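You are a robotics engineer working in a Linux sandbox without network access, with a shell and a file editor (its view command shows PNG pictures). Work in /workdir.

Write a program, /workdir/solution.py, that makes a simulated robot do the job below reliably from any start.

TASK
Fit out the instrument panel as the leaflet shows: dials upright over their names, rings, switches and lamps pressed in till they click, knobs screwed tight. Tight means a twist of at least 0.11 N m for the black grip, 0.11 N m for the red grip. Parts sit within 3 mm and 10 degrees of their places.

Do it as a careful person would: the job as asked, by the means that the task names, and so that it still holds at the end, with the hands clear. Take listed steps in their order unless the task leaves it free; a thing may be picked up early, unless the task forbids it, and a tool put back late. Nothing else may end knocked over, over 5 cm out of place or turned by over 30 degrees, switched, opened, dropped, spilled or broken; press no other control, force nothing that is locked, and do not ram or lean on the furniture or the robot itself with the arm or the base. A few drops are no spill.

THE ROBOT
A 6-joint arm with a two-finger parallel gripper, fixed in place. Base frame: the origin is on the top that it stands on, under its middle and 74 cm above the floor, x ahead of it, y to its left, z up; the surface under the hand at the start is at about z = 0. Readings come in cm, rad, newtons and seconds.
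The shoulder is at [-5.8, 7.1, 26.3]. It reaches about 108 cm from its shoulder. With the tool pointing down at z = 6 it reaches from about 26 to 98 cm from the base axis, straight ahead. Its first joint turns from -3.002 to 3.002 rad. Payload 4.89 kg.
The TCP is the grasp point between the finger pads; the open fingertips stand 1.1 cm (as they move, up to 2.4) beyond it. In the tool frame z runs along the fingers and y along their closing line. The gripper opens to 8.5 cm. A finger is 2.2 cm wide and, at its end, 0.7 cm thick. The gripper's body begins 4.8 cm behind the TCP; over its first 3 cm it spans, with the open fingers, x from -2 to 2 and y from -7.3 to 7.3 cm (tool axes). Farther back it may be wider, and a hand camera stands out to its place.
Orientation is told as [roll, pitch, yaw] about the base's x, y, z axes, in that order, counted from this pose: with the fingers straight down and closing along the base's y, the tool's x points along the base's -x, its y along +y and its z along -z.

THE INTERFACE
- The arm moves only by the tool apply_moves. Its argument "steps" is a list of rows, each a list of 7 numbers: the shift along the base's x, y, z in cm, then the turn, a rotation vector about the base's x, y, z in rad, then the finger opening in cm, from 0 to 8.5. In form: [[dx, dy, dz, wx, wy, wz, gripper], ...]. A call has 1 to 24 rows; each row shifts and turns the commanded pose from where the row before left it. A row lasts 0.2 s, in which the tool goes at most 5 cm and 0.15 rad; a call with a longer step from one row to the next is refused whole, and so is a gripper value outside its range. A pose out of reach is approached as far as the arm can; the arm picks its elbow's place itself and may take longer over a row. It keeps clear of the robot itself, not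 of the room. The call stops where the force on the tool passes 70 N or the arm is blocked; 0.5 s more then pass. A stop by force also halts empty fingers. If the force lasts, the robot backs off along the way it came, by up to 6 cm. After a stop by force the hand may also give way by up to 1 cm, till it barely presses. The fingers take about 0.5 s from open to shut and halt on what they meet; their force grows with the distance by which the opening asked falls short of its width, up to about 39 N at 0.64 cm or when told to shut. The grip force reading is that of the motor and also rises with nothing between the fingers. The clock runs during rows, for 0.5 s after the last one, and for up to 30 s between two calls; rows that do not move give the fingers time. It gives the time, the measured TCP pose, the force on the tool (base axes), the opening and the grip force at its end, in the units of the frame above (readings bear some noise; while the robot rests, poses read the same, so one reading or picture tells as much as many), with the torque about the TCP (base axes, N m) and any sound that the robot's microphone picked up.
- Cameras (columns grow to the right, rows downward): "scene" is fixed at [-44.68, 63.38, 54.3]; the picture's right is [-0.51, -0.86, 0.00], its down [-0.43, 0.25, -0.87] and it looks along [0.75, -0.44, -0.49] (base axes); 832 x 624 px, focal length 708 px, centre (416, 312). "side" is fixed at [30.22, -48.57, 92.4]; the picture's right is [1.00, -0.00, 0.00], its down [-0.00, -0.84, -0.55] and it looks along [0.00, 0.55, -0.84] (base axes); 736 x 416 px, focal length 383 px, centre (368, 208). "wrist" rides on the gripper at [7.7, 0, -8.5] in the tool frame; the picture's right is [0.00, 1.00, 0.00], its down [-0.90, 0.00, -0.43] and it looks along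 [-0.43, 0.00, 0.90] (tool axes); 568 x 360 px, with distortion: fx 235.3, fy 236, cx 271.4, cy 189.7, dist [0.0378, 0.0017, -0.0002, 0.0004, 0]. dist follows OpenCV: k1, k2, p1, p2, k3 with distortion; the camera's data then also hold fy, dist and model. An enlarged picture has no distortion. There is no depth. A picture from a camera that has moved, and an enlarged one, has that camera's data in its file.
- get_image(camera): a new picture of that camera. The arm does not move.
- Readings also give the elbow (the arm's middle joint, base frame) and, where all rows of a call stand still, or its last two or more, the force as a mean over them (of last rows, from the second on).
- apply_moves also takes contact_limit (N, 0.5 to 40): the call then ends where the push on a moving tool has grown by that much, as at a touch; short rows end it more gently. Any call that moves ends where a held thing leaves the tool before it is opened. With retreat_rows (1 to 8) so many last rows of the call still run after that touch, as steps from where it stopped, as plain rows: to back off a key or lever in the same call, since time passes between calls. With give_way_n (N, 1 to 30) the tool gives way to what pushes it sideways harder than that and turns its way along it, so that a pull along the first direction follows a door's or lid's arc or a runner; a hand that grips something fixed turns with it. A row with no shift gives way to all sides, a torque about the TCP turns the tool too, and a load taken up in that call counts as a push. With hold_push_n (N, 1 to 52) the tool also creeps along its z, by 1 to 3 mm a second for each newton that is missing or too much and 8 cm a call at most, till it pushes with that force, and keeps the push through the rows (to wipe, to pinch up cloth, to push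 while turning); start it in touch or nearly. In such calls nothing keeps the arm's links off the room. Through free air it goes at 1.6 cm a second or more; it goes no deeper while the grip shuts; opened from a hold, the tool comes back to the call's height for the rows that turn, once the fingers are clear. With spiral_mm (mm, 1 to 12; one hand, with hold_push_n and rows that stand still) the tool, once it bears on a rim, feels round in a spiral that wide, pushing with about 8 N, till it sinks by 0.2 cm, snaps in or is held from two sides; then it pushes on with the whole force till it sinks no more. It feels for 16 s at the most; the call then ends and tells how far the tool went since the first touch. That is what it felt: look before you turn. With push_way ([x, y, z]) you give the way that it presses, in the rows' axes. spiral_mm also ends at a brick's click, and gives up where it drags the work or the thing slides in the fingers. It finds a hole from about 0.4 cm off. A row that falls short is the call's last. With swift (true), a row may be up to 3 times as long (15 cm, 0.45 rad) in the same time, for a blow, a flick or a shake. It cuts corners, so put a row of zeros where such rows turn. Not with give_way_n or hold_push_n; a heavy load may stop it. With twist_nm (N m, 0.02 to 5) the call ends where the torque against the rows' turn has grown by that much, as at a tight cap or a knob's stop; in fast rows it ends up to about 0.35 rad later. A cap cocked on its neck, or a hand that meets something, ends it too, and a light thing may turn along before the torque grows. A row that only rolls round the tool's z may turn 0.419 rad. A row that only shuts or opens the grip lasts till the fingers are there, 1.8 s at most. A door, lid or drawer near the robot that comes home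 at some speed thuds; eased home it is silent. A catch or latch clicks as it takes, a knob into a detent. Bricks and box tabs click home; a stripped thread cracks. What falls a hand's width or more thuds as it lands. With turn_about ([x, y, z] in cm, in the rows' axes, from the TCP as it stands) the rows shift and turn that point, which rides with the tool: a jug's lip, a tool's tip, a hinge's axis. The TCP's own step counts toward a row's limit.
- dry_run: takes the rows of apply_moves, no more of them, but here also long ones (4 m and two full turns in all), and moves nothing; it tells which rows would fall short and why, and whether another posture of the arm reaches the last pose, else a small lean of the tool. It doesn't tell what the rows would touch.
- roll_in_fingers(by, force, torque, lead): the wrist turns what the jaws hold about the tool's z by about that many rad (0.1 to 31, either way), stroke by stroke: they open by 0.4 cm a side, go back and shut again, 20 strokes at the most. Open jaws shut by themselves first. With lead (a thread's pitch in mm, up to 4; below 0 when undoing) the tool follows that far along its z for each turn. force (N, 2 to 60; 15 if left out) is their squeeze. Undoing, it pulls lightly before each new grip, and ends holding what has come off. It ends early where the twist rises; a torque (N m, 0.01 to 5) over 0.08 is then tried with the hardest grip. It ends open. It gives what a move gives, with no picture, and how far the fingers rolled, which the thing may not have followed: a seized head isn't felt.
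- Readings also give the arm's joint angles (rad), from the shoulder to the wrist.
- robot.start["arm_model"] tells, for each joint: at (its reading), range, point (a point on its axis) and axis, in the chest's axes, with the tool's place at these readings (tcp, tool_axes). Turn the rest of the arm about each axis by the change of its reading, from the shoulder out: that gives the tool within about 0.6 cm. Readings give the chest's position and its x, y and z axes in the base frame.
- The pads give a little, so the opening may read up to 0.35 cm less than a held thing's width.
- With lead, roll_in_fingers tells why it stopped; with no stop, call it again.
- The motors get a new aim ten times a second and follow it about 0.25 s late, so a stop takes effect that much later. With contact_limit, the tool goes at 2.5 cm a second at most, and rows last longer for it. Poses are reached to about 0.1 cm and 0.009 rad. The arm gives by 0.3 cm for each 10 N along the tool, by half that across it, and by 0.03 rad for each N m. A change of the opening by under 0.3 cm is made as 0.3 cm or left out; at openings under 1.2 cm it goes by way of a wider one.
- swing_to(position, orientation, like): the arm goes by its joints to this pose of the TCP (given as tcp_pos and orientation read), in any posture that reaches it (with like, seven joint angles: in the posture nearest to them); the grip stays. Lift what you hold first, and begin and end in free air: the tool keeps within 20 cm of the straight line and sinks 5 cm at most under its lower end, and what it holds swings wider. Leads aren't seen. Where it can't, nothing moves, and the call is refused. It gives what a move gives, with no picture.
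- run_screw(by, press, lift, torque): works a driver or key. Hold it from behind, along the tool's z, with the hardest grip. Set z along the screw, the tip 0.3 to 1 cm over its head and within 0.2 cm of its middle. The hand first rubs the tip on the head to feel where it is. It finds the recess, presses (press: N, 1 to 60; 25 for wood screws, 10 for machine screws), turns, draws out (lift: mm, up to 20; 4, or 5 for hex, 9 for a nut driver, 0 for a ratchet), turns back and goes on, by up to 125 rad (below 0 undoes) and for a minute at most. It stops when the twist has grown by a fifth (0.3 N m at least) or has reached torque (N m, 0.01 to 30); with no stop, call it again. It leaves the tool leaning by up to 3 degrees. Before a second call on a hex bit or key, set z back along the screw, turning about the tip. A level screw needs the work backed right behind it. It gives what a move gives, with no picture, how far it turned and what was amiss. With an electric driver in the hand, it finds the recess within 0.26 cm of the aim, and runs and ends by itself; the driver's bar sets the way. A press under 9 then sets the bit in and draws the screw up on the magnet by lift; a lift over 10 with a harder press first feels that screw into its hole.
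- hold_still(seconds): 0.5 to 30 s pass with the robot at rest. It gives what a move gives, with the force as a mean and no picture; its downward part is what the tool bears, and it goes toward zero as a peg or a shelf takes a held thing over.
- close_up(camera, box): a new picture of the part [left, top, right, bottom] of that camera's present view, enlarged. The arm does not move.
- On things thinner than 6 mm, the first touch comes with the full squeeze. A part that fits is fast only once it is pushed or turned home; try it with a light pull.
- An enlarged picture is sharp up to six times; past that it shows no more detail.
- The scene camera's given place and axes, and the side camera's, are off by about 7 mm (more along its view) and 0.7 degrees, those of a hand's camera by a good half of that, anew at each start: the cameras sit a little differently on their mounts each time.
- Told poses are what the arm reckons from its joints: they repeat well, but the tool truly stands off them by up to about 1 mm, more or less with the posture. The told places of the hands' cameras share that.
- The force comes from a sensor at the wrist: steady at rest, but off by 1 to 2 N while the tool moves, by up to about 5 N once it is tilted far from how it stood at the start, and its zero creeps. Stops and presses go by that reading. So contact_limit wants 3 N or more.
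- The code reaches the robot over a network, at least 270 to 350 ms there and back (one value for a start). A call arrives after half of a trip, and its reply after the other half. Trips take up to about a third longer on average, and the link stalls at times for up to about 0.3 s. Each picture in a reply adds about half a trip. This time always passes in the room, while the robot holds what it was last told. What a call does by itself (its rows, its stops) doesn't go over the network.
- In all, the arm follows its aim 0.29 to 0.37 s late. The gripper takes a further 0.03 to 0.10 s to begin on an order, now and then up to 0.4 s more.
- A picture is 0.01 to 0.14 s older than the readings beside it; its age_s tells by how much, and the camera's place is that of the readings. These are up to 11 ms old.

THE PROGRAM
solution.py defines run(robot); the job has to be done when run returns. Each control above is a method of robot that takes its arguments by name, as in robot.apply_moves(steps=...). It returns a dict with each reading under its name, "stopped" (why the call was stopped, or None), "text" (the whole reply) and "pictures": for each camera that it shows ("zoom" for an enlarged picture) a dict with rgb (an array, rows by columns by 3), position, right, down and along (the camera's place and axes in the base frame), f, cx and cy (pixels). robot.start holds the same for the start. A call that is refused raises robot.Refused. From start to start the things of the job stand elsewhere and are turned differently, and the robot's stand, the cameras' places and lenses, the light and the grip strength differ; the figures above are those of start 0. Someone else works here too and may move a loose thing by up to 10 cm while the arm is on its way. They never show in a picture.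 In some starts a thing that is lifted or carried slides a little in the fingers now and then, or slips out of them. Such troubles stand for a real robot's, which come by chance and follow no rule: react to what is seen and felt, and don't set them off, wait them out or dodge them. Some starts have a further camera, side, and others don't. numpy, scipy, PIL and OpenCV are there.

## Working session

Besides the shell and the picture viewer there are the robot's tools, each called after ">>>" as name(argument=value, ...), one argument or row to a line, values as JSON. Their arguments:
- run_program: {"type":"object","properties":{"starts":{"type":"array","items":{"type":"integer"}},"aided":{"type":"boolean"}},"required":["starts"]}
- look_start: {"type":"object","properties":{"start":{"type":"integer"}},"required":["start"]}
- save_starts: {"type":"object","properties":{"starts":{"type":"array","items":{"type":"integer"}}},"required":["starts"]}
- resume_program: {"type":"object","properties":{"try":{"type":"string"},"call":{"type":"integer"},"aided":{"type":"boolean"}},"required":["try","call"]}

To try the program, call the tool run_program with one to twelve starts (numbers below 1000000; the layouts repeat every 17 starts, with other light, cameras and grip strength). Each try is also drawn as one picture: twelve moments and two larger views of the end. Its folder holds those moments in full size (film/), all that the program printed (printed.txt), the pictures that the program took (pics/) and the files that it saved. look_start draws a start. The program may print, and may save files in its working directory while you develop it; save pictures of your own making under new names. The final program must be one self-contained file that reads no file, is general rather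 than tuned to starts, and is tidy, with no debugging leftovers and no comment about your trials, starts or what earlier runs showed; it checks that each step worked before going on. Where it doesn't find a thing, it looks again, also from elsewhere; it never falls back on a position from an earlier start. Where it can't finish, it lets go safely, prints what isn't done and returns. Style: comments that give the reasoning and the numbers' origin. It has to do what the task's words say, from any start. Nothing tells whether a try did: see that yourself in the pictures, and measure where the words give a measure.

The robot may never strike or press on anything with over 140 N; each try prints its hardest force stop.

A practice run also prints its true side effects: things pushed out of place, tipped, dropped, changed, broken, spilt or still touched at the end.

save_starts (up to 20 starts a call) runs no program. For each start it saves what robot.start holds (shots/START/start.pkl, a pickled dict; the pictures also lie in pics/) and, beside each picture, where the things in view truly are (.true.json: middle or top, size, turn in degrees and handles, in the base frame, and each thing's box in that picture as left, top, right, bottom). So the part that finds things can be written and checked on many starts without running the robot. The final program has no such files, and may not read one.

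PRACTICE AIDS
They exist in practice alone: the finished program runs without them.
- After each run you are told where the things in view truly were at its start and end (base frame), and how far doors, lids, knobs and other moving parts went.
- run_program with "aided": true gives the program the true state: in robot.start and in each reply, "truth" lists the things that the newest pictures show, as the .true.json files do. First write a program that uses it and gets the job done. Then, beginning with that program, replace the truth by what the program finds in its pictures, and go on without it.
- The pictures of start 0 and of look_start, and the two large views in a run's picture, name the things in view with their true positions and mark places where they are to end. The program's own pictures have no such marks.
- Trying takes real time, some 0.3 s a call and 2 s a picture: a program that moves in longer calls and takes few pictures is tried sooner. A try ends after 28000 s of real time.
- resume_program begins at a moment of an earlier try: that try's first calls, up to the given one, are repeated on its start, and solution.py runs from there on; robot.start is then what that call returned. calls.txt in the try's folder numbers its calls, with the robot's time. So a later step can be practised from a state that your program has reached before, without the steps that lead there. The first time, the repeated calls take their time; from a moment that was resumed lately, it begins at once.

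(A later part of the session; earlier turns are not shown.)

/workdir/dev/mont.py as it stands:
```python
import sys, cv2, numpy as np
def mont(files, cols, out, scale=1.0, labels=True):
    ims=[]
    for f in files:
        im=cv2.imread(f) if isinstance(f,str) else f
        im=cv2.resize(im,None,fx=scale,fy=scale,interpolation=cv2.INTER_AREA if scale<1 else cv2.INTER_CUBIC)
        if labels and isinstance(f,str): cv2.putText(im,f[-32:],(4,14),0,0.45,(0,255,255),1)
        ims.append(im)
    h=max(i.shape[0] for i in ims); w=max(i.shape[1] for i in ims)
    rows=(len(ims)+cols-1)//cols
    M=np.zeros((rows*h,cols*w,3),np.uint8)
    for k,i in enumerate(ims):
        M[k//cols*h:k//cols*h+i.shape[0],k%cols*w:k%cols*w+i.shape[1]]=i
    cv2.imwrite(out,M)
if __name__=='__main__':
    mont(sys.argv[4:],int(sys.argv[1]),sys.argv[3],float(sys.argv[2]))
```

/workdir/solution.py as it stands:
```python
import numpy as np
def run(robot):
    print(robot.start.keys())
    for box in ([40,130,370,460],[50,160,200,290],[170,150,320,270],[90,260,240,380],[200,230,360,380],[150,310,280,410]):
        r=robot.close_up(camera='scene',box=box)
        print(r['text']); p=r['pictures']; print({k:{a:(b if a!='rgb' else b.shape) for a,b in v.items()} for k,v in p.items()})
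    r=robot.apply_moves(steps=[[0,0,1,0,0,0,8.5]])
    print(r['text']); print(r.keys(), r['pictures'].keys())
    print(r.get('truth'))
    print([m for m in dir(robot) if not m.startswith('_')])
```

>>> run_program(
  starts=[2],
  aided=true,
)

```text
start 2: the program ran to its end; ended at 4 s after 7 calls; force stops 0; side effects: none; picture: runs/003_start2/film.png
truly, at the start (base frame, cm): fuel gauge middle [25.8, 36.4, 1.7], turned -45.0 degrees; speed gauge middle [16.3, 32.5, 1.7], turned -53.0 degrees; horizon gauge middle [8.9, 28.0, 1.7], turned -22.0 degrees; altitude gauge middle [-7.3, 27.7, 1.7], turned -27.0 degrees; engine gauge middle [6.9, 43.1, 1.7], turned -68.0 degrees; starter key middle [60.5, 1.1, 2.6], turned -45.0 degrees; bezel ring middle [39.3, -7.5, 0.8], turned -44.0 degrees; bezel ring middle [46.8, -10.9, 0.8], turned -50.0 degrees; bezel ring middle [53.8, -16.7, 0.8], turned -38.0 degrees; bezel ring middle [47.4, 4.7, 0.8], turned -54.0 degrees; bezel ring middle [52.6, -4.2, 0.8], turned -18.0 degrees; toggle middle [12.0, 49.5, 2.6], turned -45.0 degrees; toggle middle [15.2, 46.3, 2.6], turned -45.0 degrees; toggle middle [18.4, 43.1, 2.6], turned -45.0 degrees; red lens middle [63.6, -2.1, 2.4], turned -45.0 degrees; green lens middle [57.3, 4.2, 2.4], turned -45.0 degrees
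truly, at the end (base frame, cm): fuel gauge middle [25.8, 36.4, 1.7], turned -45.0 degrees; speed gauge middle [16.3, 32.5, 1.7], turned -53.0 degrees; horizon gauge middle [8.9, 28.0, 1.7], turned -22.0 degrees; altitude gauge middle [-7.3, 27.7, 1.7], turned -27.0 degrees; engine gauge middle [6.9, 43.1, 1.7], turned -68.0 degrees; starter key middle [60.5, 1.1, 2.6], turned -45.0 degrees; bezel ring middle [39.3, -7.5, 0.8], turned -44.0 degrees; bezel ring middle [46.8, -10.9, 0.8], turned -50.0 degrees; bezel ring middle [53.8, -16.7, 0.8], turned -38.0 degrees; bezel ring middle [47.4, 4.7, 0.8], turned -54.0 degrees; bezel ring middle [52.6, -4.2, 0.8], turned -18.0 degrees; toggle middle [12.0, 49.5, 2.6], turned -45.0 degrees; toggle middle [15.2, 46.3, 2.6], turned -45.0 degrees; toggle middle [18.4, 43.1, 2.6], turned -45.0 degrees; red lens middle [63.6, -2.1, 2.4], turned -45.0 degrees; green lens middle [57.3, 4.2, 2.4], turned -45.0 degrees
ts allow a turn about the tool's z of: [3.316, -2.618]
chest position: [-0.0, 0.01, 26.29]
chest axes: [[1.0, 0.0, 0.0], [0.0, 1.0, 0.0], [0.0, 0.0, 1.0]]
dict_keys(['stopped', 'text', 'time_s', 'tcp_pos', 'orientation', 'contact_force', 'ft_torque', 'finger_gap', 'gripper_force', 'joint angles', 'elbow', "joints allow a turn about the tool's z of", 'chest position', 'chest axes', 'truth', 'pictures']) dict_keys([])
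[{'name': 'fuel gauge', 'centre': [25.8, 36.4, 1.7], 'size': [4.8, 4.8, 3.4], 'yaw': -45.0, 'tilt': 0, 'foot_top_z': [0.0, 3.4]}, {'name': 'speed gauge', 'centre': [16.3, 32.5, 1.7], 'size': [4.8, 4.8, 3.4], 'yaw': -53.0, 'tilt': 0, 'foot_top_z': [0.0, 3.4]}, {'name': 'horizon gauge', 'centre': [8.9, 28.0, 1.7], 'size': [4.8, 4.8, 3.4], 'yaw': -22.0, 'tilt': 0, 'foot_top_z': [0.0, 3.4]}, {'name': 'altitude gauge', 'centre': [-7.3, 27.7, 1.7], 'size': [4.8, 4.8, 3.4], 'yaw': -27.0, 'tilt': 0, 'foot_top_z': [0.0, 3.4]}, {'name': 'engine gauge', 'centre': [6.9, 43.1, 1.7], 'size': [4.8, 4.8, 3.4], 'yaw': -68.0, 'tilt': 0, 'foot_top_z': [0.0, 3.4]}, {'name': 'starter key', 'centre': [60.5, 1.1, 2.6], 'size': [2.4, 0.6, 4.0], 'yaw': -45.0, 'tilt': 0, 'foot_top_z': [0.6, 4.6]}, {'name': 'bezel ring', 'centre': [39.3, -7.5, 0.8], 'size': [5.5, 5.4, 1.6], 'yaw': -44.0, 'tilt': 0, 'foot_top_z': [0.0, 1.6]}, {'name': 'bezel ring', 'centre': [46.8, -10.9, 0.8], 'size': [5.5, 5.4, 1.6], 'yaw': -50.0, 'tilt': 0, 'foot_top_z': [0.0, 1.6]}, {'name': 'bezel ring', 'centre': [53.8, -16.7, 0.8], 'size': [5.5, 5.4, 1.6], 'yaw': -38.0, 'tilt': 0, 'foot_top_z': [0.0, 1.6]}, {'name': 'bezel ring', 'centre': [47.4, 4.7, 0.8], 'size': [5.5, 5.4, 1.6], 'yaw': -54.0, 'tilt': 0, 'foot_top_z': [0.0, 1.6]}, {'name': 'bezel ring', 'centre': [52.6, -4.2, 0.8], 'size': [5.5, 5.4, 1.6], 'yaw': -18.0, 'tilt': 0, 'foot_top_z': [0.0, 1.6]}, {'name': 'toggle', 'centre': [12.0, 49.5, 2.6], 'size': [1.7, 2.4, 4.0], 'yaw': -45.0, 'tilt': 0, 'foot_top_z': [0.6, 4.6]}, {'name': 'toggle', 'centre': [15.2, 46.3, 2.6], 'size': [1.7, 2.4, 4.0], 'yaw': -45.0, 'tilt': 0, 'foot_top_z': [0.6, 4.6]}, {'name': 'toggle', 'centre': [18.4, 43.1, 2.6], 'size': [1.7, 2.4, 4.0], 'yaw': -45.0, 'tilt': 0, 'foot_top_z': [0.6, 4.6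]}, {'name': 'red lens', 'centre': [63.6, -2.1, 2.4], 'size': [1.9, 1.9, 3.0], 'yaw': -45.0, 'tilt': 0, 'foot_top_z': [0.9, 3.9]}, {'name': 'green lens', 'centre': [57.3, 4.2, 2.4], 'size': [1.9, 1.9, 3.0], 'yaw': -45.0, 'tilt': 0, 'foot_top_z': [0.9, 3.9]}]
['Refused', 'start']
```

```bash
cd /workdir; ls -R runs/003_start2 | head -60; cat runs/003_start2/printed.txt | cut -c1-700 | head -40; cat runs/003_start2/calls.txt
```

```text
runs/003_start2:
calls.txt
film
film.png
pics
printed.txt
solution.py

runs/003_start2/film:
00_0s.png
01_0s.png
02_0s.png
03_0s.png
04_0s.png
05_0s.png
06_4s.png
07_4s.png
08_4s.png
09_4s.png
10_4s.png
11_4s.png

runs/003_start2/pics:
000_scene.json
000_scene.png
000_side.json
000_side.png
000_wrist.json
000_wrist.png
001_zoom.json
001_zoom.png
002_zoom.json
002_zoom.png
003_zoom.json
003_zoom.png
004_zoom.json
004_zoom.png
005_zoom.json
005_zoom.png
006_zoom.json
006_zoom.png
dict_keys(['stopped', 'text', 'time_s', 'tcp_pos', 'orientation', 'contact_force', 'ft_torque', 'finger_gap', 'gripper_force', 'joint angles', 'elbow', 'chest position', 'chest axes', 'truth', 'pictures', 'arm_model'])
1.89 times; it has an f, cx and cy of its own
{'zoom': {'position': array([-44.24,  62.86,  36.75]), 'right': array([-0.5127, -0.8586,  0.    ]), 'down': array([-0.2546,  0.1521, -0.955 ]), 'along': array([ 0.8199, -0.4896, -0.2966]), 'f': 1435.0, 'cx': 786.6, 'cy': 344.1, 'age_s': 0.043, 'rgb': (624, 832, 3)}}
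4.80 times; it has an f, cx and cy of its own
{'zoom': {'position': array([-44.24,  62.86,  36.75]), 'right': array([-0.5127, -0.8586,  0.    ]), 'down': array([-0.2546,  0.1521, -0.955 ]), 'along': array([ 0.8199, -0.4896, -0.2966]), 'f': 3642.6, 'cx': 1812.8, 'cy': 729.6, 'age_s': 0.032, 'rgb': (624, 832, 3)}}
5.20 times; it has an f, cx and cy of its own
{'zoom': {'position': array([-44.24,  62.86,  36.75]), 'right': array([-0.5127, -0.8586,  0.    ]), 'down': array([-0.2546,  0.1521, -0.955 ]), 'along': array([ 0.8199, -0.4896, -0.2966]), 'f': 3946.1, 'cx': 1305.2, 'cy': 842.4, 'age_s': 0.04, 'rgb': (624, 832, 3)}}
5.20 times; it has an f, cx and cy of its own
{'zoom': {'position': array([-44.24,  62.86,  36.75]), 'right': array([-0.5127, -0.8586,  0.    ]), 'down': array([-0.2546,  0.1521, -0.955 ]), 'along': array([ 0.8199, -0.4896, -0.2966]), 'f': 3946.1, 'cx': 1721.2, 'cy': 270.4, 'age_s': 0.018, 'rgb': (624, 832, 3)}}
4.16 times; it has an f, cx and cy of its own
{'zoom': {'position': array([-44.24,  62.86,  36.75]), 'right': array([-0.5127, -0.8586,  0.    ]), 'down': array([-0.2546,  0.1521, -0.955 ]), 'along': array([ 0.8199, -0.4896, -0.2966]), 'f': 3156.9, 'cx': 981.8, 'cy': 341.1, 'age_s': 0.026, 'rgb': (624, 832, 3)}}
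6.24 times; it has an f, cx and cy of its own
{'zoom': {'position': array([-44.24,  62.86,  36.75]), 'right': array([-0.5127, -0.8586,  0.    ]), 'down': array([-0.2546,  0.1521, -0.955 ]), 'along': array([ 0.8199, -0.4896, -0.2966]), 'f': 4735.3, 'cx': 1670.2, 'cy': 12.5, 'age_s': 0.048, 'rgb': (624, 832, 3)}}
time_s: 4.0
tcp_pos: [44.17, 0.72, 30.95]
orientation: [0.0, 0.0, 0.0]
contact_force: [0.1, -0.2, -0.3]
ft_torque: [0.02, 0.04, -0.02]
finger_gap: 8.52
gripper_force: 0.1
joint angles: [-0.34, -0.274, 0.0, 2.157, 1.883, 1.571, -0.34]
elbow: [-4.62, 4.5, 67.19]
joints allow a turn about the tool's z of: [3.316, -2.618]
chest position: [-0.0, 0.01, 26.29]
chest axes: [[1.0, 0.0, 0.0], [0.0, 1.0, 0.0], [0.0, 0.0, 1.0]]
dict_keys(['stopped', 'text', 'time_s', 'tcp_pos', 'orientation', 'contact_force', 'ft_torque', 'finger_gap', 'gripper_force', 'joint angles', 'elbow', "joints allow a turn about the tool's z of", 'chest position', 'chest axes', 'truth', 'pictures']) dict_keys([])
[{'name': 'fuel gauge', 'centre': [25.8, 36.4, 1.7], 'size': [4.8, 4.8, 3.4], 'yaw': -45.0, 'tilt': 0, 'foot_top_z': [0.0, 3.4]}, {'name': 'speed gauge', 'centre': [16.3, 32.5, 1.7], 'size': [4.8, 4.8, 3.4], 'yaw': -53.0, 'tilt': 0, 'foot_top_z': [0.0, 3.4]}, {'name': 'horizon gauge', 'centre': [8.9, 28.0, 1.7], 'size': [4.8, 4.8, 3.4], 'yaw': -22.0, 'tilt': 0, 'foot_top_z': [0.0, 3.4]}, {'name': 'altitude gauge', 'centre': [-7.3, 27.7, 1.7], 'size': [4.8, 4.8, 3.4], 'yaw': -27.0, 'tilt': 0, 'foot_top_z': [0.0, 3.4]}, {'name': 'engine gauge', 'centre': [6.9, 43.1, 1.7], 'size': [4.8, 4.8, 3.4], 'yaw': -68.0, 'tilt': 0, 'foot_top_z': [0.0, 3.4]}, {'name': 'starter key', 'centre': [60.5, 1.1, 
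['Refused', 'start']
1 0.2 s close_up
2 0.7 s close_up
3 1.2 s close_up
4 1.7 s close_up
5 2.2 s close_up
6 2.7 s close_up
7 4.0 s apply_moves
```

View /workdir/runs/003_start2/pics/001_zoom.png

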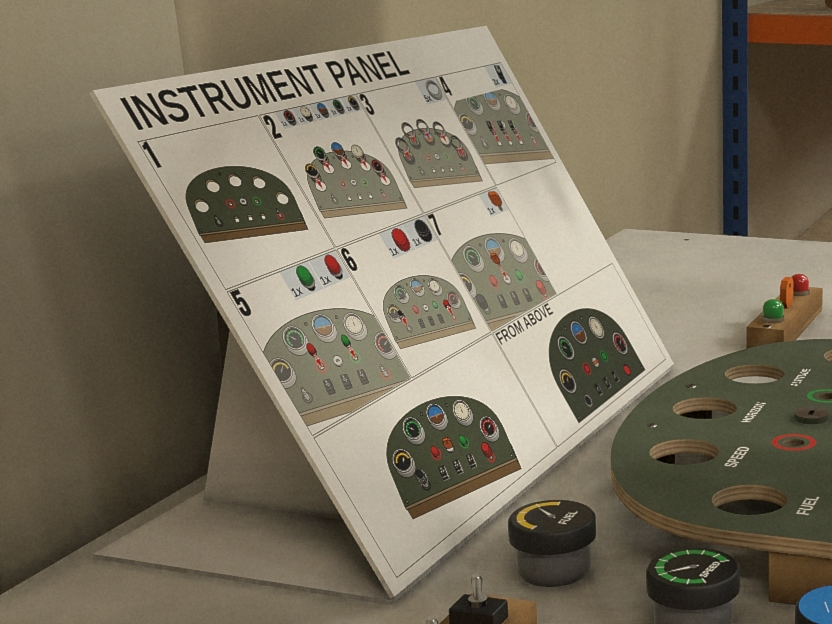

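```bash
cd /workdir; python3 dev/mont.py 2 1.0 dev/m1.png runs/003_start2/pics/00{2,3,4,5}_zoom.png
```

```text
(no output)
```

View /workdir/dev/m1.png

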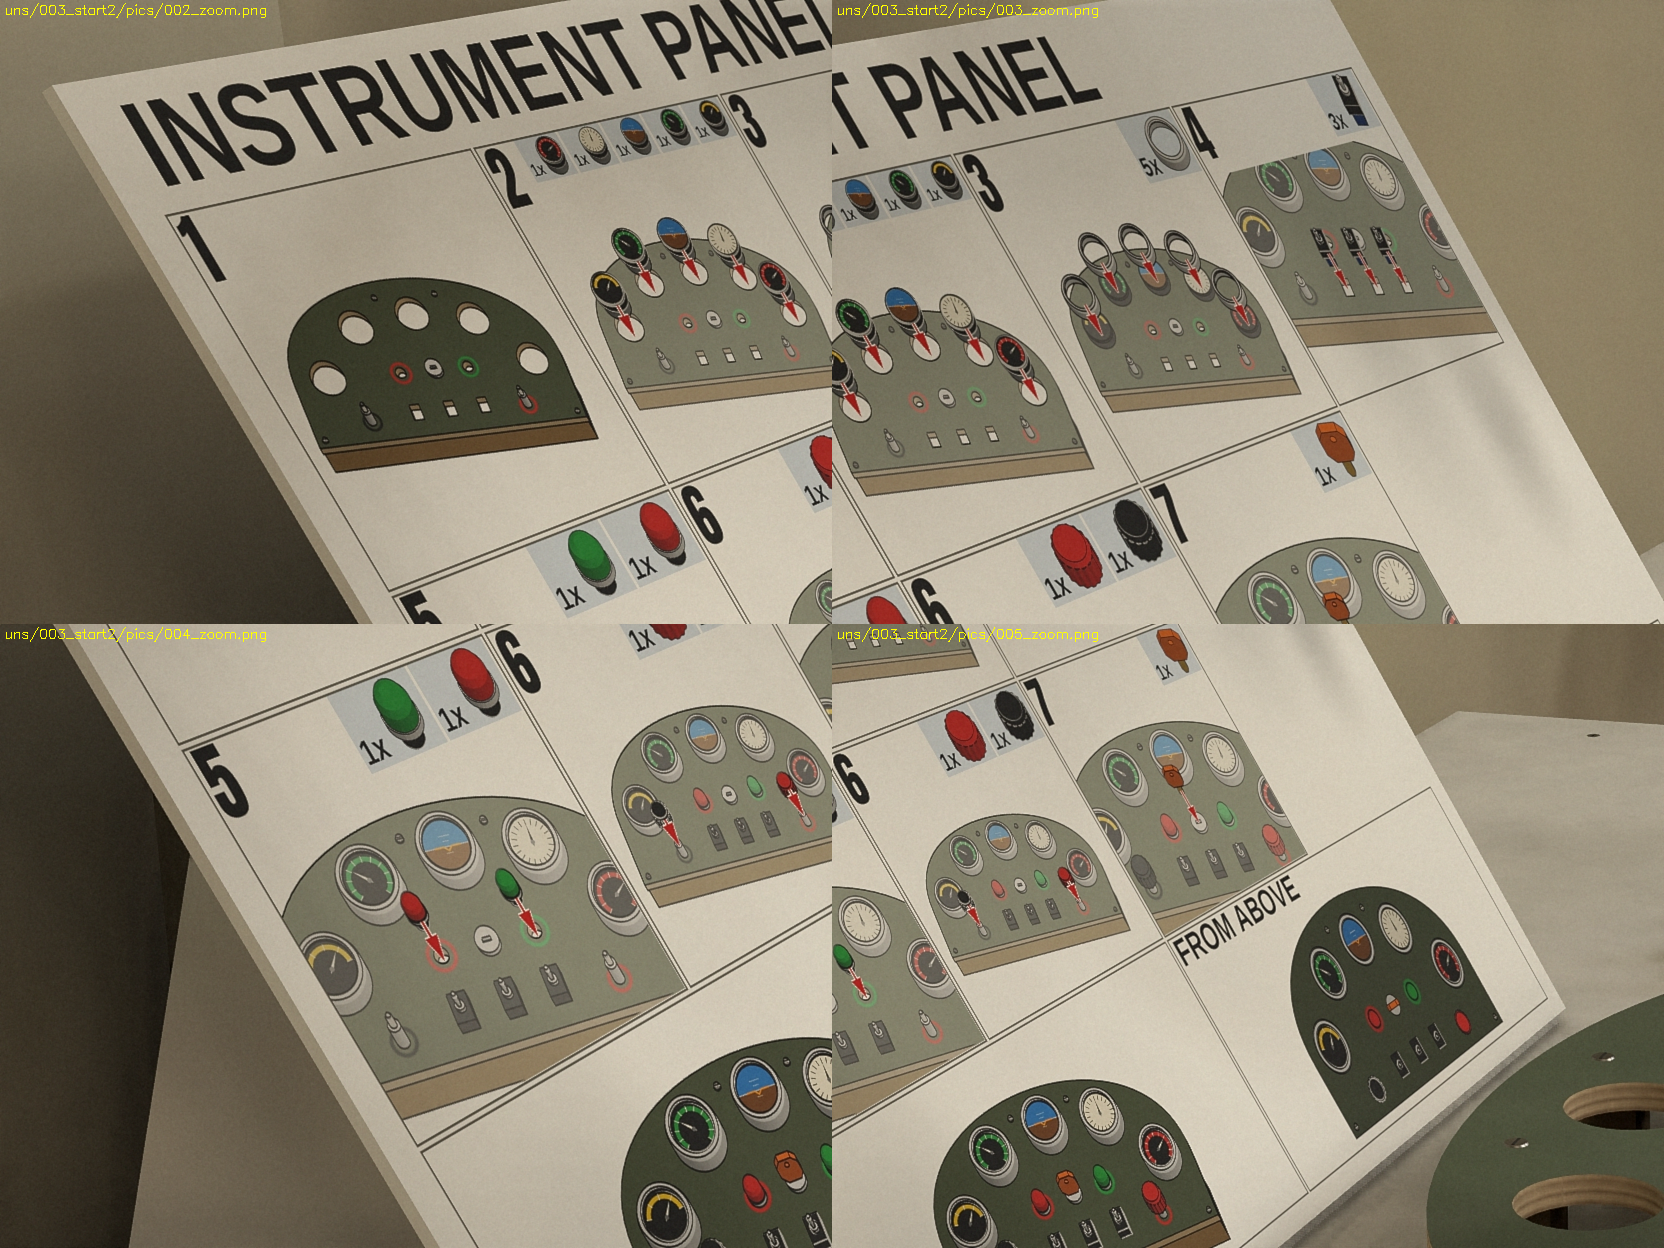

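```bash
cd /workdir; cat > dev/base.py <<'E'
import numpy as np, cv2, pickle
from scipy.spatial.transform import Rotation as Rot
R0=np.diag([-1.,1,-1])
def rot_of(o): return Rot.from_euler('xyz',o).as_matrix()@R0
class Arm:
    def __init__(s,robot):
        s.r=robot; s.last=robot.start; s.g=min(8.5,robot.start['finger_gap']); s.log=[]
        s.cp=np.array(s.last['tcp_pos'],float); s.cR=rot_of(s.last['orientation'])
    def note(s,r,tag=''):
        s.last=r
        print(tag,'t',r['time_s'],'p',r['tcp_pos'],'o',r['orientation'],'F',r['contact_force'],'T',r['ft_torque'],'gap',r['finger_gap'],r['gripper_force'],'STOP' if r['stopped'] else '',r['stopped'] or '')
        std=('time_s','tcp_pos','orientation','contact_force','ft_torque','finger_gap','gripper_force','joint','elbow','chest')
        for l in r['text'].split('\n'):
            if not l.startswith(std): print('    >>',l)
        return r
    @property
    def p(s): return np.array(s.last['tcp_pos'],float)
    @property
    def R(s): return rot_of(s.last['orientation'])
    def go(s,p=None,yaw=None,g=None,R=None,step=4.5,rest=0,**kw):
        p=s.p if p is None else np.array(p,float)
        if R is None: R=s.R if yaw is None else rot_of([0,0,yaw])
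        if g is not None: s.g=g
        d=p-s.p; w=Rot.from_matrix(R@s.R.T).as_rotvec()
        n=int(max(1,np.ceil(np.linalg.norm(d)/step),np.ceil(np.linalg.norm(w)/0.14)))
        rows=[[*(d/n),*(w/n),s.g]]*n+[[0,0,0,0,0,0,s.g]]*rest
        for i in range(0,len(rows),24):
            r=s.note(s.r.apply_moves(steps=[[float(v) for v in x] for x in rows[i:i+24]],**kw),'go %s'%np.round(p,2))
            if r['stopped']: break
        return r
    def rows(s,rows,**kw):
        s.g=rows[-1][6]
        return s.note(s.r.apply_moves(steps=[[float(v) for v in x] for x in rows],**kw),'rows')
    def pic(s,cam='wrist',box=None):
        r=s.r.get_image(camera=cam) if box is None else s.r.close_up(camera=cam,box=box)
        k=list(r['pictures'])[0]; p=r['pictures'][k]
        s.log.append(dict(pic=p,tcp=s.p,R=s.R,gap=s.last['finger_gap'],truth=r.get('truth'),keys=list(r)))
        return p
    def save(s): pickle.dump(s.log,open('log.pkl','wb'))
E
cat dev/base.py > solution.py; cat >> solution.py <<'E'
def run(robot):
    a=Arm(robot)
    a.go([33,10,30],0); a.pic()
    a.go([38,10,16],0); a.pic(); a.pic(box=[140,20,420,200])
    a.go([38,20,12],0); a.pic()
    a.go([38,0,12],0); a.pic()
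    a.go([36,10,22],0)
    a.go([36,10,22],np.pi/2); a.pic()
    a.go([36,10,22],-np.pi/2); a.pic()
    a.go([36,42,25],0); a.pic()
    a.go([44,42,9],0); a.pic(); a.pic(box=[150,60,400,220])
    a.go([44,42,9],np.pi/2); a.pic(); a.pic(box=[150,60,400,220])
    a.go([36,30,25],0)
    a.go([36,-22,25],0); a.pic()
    a.go([44,-22,9],0); a.pic(); a.pic(box=[150,60,400,220])
    a.go([44,-22,9],-np.pi/2); a.pic(); a.pic(box=[150,60,400,220])
    a.go([44,-22,20],0,g=0); a.pic()
    a.go(g=2.4); a.pic()
    a.go(g=4.8); a.pic()
    a.pic('scene')
    print(a.log[0]['keys'])
    a.save()
E
```

```text
(no output)
```

>>> run_program(
  starts=[1],
  aided=true,
)

```text
start 1: the program ran to its end; ended at 54 s after 38 calls; force stops 0; side effects: none; picture: runs/004_start1/film.png
truly, at the start (base frame, cm): fuel gauge middle [39.7, 31.5, 1.7], turned -77.0 degrees; speed gauge middle [18.2, 21.8, 1.7], turned -89.0 degrees; horizon gauge middle [34.3, 42.6, 1.7], turned -80.0 degrees; altitude gauge middle [16.7, 51.8, 1.7], turned -14.0 degrees; engine gauge middle [12.7, 38.9, 1.7], turned -82.0 degrees; starter key middle [43.5, -22.0, 2.6], turned -90.0 degrees; bezel ring middle [19.2, -3.7, 0.8], turned -75.0 degrees; bezel ring middle [22.0, -18.1, 0.8], turned -111.0 degrees; bezel ring middle [13.8, -28.8, 0.8], turned -97.0 degrees; bezel ring middle [35.2, -14.0, 0.8], turned -81.0 degrees; bezel ring middle [26.8, -27.9, 0.8], turned -81.0 degrees; toggle middle [43.5, 46.5, 2.6], turned -90.0 degrees; toggle middle [43.5, 42.0, 2.6], turned -90.0 degrees; toggle middle [43.5, 37.5, 2.6], turned -90.0 degrees; red lens middle [43.5, -26.5, 2.4], turned -90.0 degrees; green lens middle [43.5, -17.5, 2.4], turned -90.0 degrees
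truly, at the end (base frame, cm): fuel gauge middle [39.7, 31.5, 1.7], turned -77.0 degrees; speed gauge middle [18.2, 21.8, 1.7], turned -89.0 degrees; horizon gauge middle [34.3, 42.6, 1.7], turned -80.0 degrees; altitude gauge middle [16.7, 51.8, 1.7], turned -14.0 degrees; engine gauge middle [12.7, 38.9, 1.7], turned -82.0 degrees; starter key middle [43.5, -22.0, 2.6], turned -90.0 degrees; bezel ring middle [19.2, -3.7, 0.8], turned -75.0 degrees; bezel ring middle [22.0, -18.1, 0.8], turned -111.0 degrees; bezel ring middle [13.8, -28.8, 0.8], turned -97.0 degrees; bezel ring middle [35.2, -14.0, 0.8], turned -81.0 degrees; bezel ring middle [26.8, -27.9, 0.8], turned -81.0 degrees; toggle middle [43.5, 46.5, 2.6], turned -90.0 degrees; toggle middle [43.5, 42.0, 2.6], turned -90.0 degrees; toggle middle [43.5, 37.5, 2.6], turned -90.0 degrees; red lens middle [43.5, -26.5, 2.4], turned -90.0 degrees; green lens middle [43.5, -17.5, 2.4], turned -90.0 degrees
3. 10. 30.] t 2.6 p [33.01, 9.96, 29.99] o [0.007, 0.0, 0.003] F [-0.7, 0.0, -0.3] T [-0.03, -0.09, 0.0] gap 8.53 0.0  
go [38. 10. 16.] t 4.8 p [38.02, 10.02, 16.01] o [-0.01, 0.004, -0.007] F [-0.5, -0.1, 0.3] T [0.01, -0.08, 0.02] gap 8.53 0.1  
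go [38. 20. 12.] t 7.3 p [37.97, 20.0, 11.96] o [-0.004, -0.007, 0.002] F [-0.4, -0.5, -0.5] T [0.06, -0.06, -0.01] gap 8.53 0.0  
go [38.  0. 12.] t 9.7 p [38.0, -0.01, 12.01] o [0.009, 0.0, 0.004] F [-0.4, -0.2, 0.0] T [0.01, -0.05, 0.0] gap 8.53 0.1  
go [36. 10. 22.] t 11.9 p [36.04, 9.99, 22.04] o [0.0, 0.002, -0.007] F [-0.4, -0.7, -0.5] T [0.09, -0.07, 0.0] gap 8.53 0.0  
go [36. 10. 22.] t 15.3 p [36.02, 10.0, 22.0] o [0.0, 0.002, 1.574] F [-0.2, -0.7, -0.1] T [0.08, -0.03, -0.01] gap 8.53 0.0  
go [36. 10. 22.] t 18.9 p [36.06, 10.1, 22.05] o [0.0, 0.002, 2.95] F [0.0, -0.5, -0.3] T [0.06, 0.0, 0.01] gap 8.53 0.0  
    >> out of reach, approached as far as the arm can: row 11 (row 11: joint 6 at its end (1 is at the shoulder); short by 0.1 cm and 0.122 rad)
go [36. 42. 25.] t 24.7 p [36.07, 42.06, 24.91] o [-0.002, -0.007, 0.004] F [-0.2, -0.8, -0.3] T [0.1, -0.03, 0.01] gap 8.53 0.1  
go [44. 42.  9.] t 26.9 p [43.91, 41.9, 8.94] o [0.004, 0.005, -0.004] F [-0.3, -0.6, 0.3] T [0.07, -0.05, 0.0] gap 8.53 0.2  
go [44. 42.  9.] t 31.2 p [44.09, 42.03, 9.07] o [0.003, 0.0, 1.573] F [-0.6, -0.1, -0.1] T [-0.01, -0.09, -0.01] gap 8.53 0.1  
go [36. 30. 25.] t 35.5 p [36.04, 30.03, 25.06] o [0.002, -0.003, -0.004] F [-0.3, -0.3, -0.2] T [0.01, -0.03, -0.01] gap 8.53 0.1  
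go [ 36. -22.  25.] t 38.8 p [36.05, -22.05, 25.03] o [0.004, -0.003, -0.002] F [-0.4, -0.3, -0.2] T [0.02, -0.03, 0.02] gap 8.53 0.2  
go [ 44. -22.   9.] t 41.0 p [44.01, -21.96, 8.99] o [-0.006, 0.007, 0.007] F [-0.5, -0.2, 0.3] T [-0.01, -0.06, 0.02] gap 8.53 0.1  
go [ 44. -22.   9.] t 45.3 p [44.05, -21.99, 8.98] o [-0.003, 0.0, -1.571] F [-0.6, -0.3, 0.3] T [0.02, -0.08, 0.02] gap 8.53 0.1  
go [ 44. -22.  20.] t 49.6 p [44.02, -21.96, 20.03] o [-0.002, -0.007, 0.0] F [-0.3, -0.4, -0.2] T [0.04, -0.04, -0.02] gap 0.0 33.9  
go [ 44.02 -21.96  20.03] t 51.5 p [44.03, -21.97, 20.01] o [-0.002, 0.002, -0.003] F [-0.3, -0.5, -0.1] T [0.06, -0.03, -0.01] gap 2.4 0.1  
    >> mean force: [-0.38, -0.37, -0.13]
go [ 44.03 -21.97  20.01] t 53.3 p [44.03, -21.97, 20.01] o [-0.002, 0.002, -0.003] F [-0.3, -0.5, -0.1] T [0.05, -0.03, -0.01] gap 4.81 0.0  
    >> mean force: [-0.34, -0.39, -0.13]
['stopped', 'text', 'taken', 'truth', 'pictures']
```

```bash
cd /workdir; ls runs/004_start1 runs/004_start1/pics | tr '\n' ' '; P=runs/004_start1/pics; python3 dev/mont.py 3 1.15 dev/m1.png $(ls $P/*.png | grep -v 000_ | head -9);  python3 dev/mont.py 3 1.15 dev/m2.png $(ls $P/*.png | grep -v 000_ | tail -n +10 | head -12)
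```

```text
runs/004_start1: calls.txt film film.png log.pkl pics printed.txt solution.py  runs/004_start1/pics: 000_scene.json 000_scene.png 000_side.json 000_side.png 000_wrist.json 000_wrist.png 002_wrist.json 002_wrist.png 004_wrist.json 004_wrist.png 006_zoom.json 006_zoom.png 008_wrist.json 008_wrist.png 010_wrist.json 010_wrist.png 014_wrist.json 014_wrist.png 017_wrist.json 017_wrist.png 020_wrist.json 020_wrist.png 022_wrist.json 022_wrist.png 023_zoom.json 023_zoom.png 026_wrist.json 026_wrist.png 027_zoom.json 027_zoom.png 031_wrist.json 031_wrist.png 033_wrist.json 033_wrist.png 034_zoom.json 034_zoom.png 037_wrist.json 037_wrist.png 038_zoom.json 038_zoom.png 040_wrist.json 040_wrist.png 043_wrist.json 043_wrist.png 045_wrist.json 045_wrist.png 046_scene.json 046_scene.png 
```

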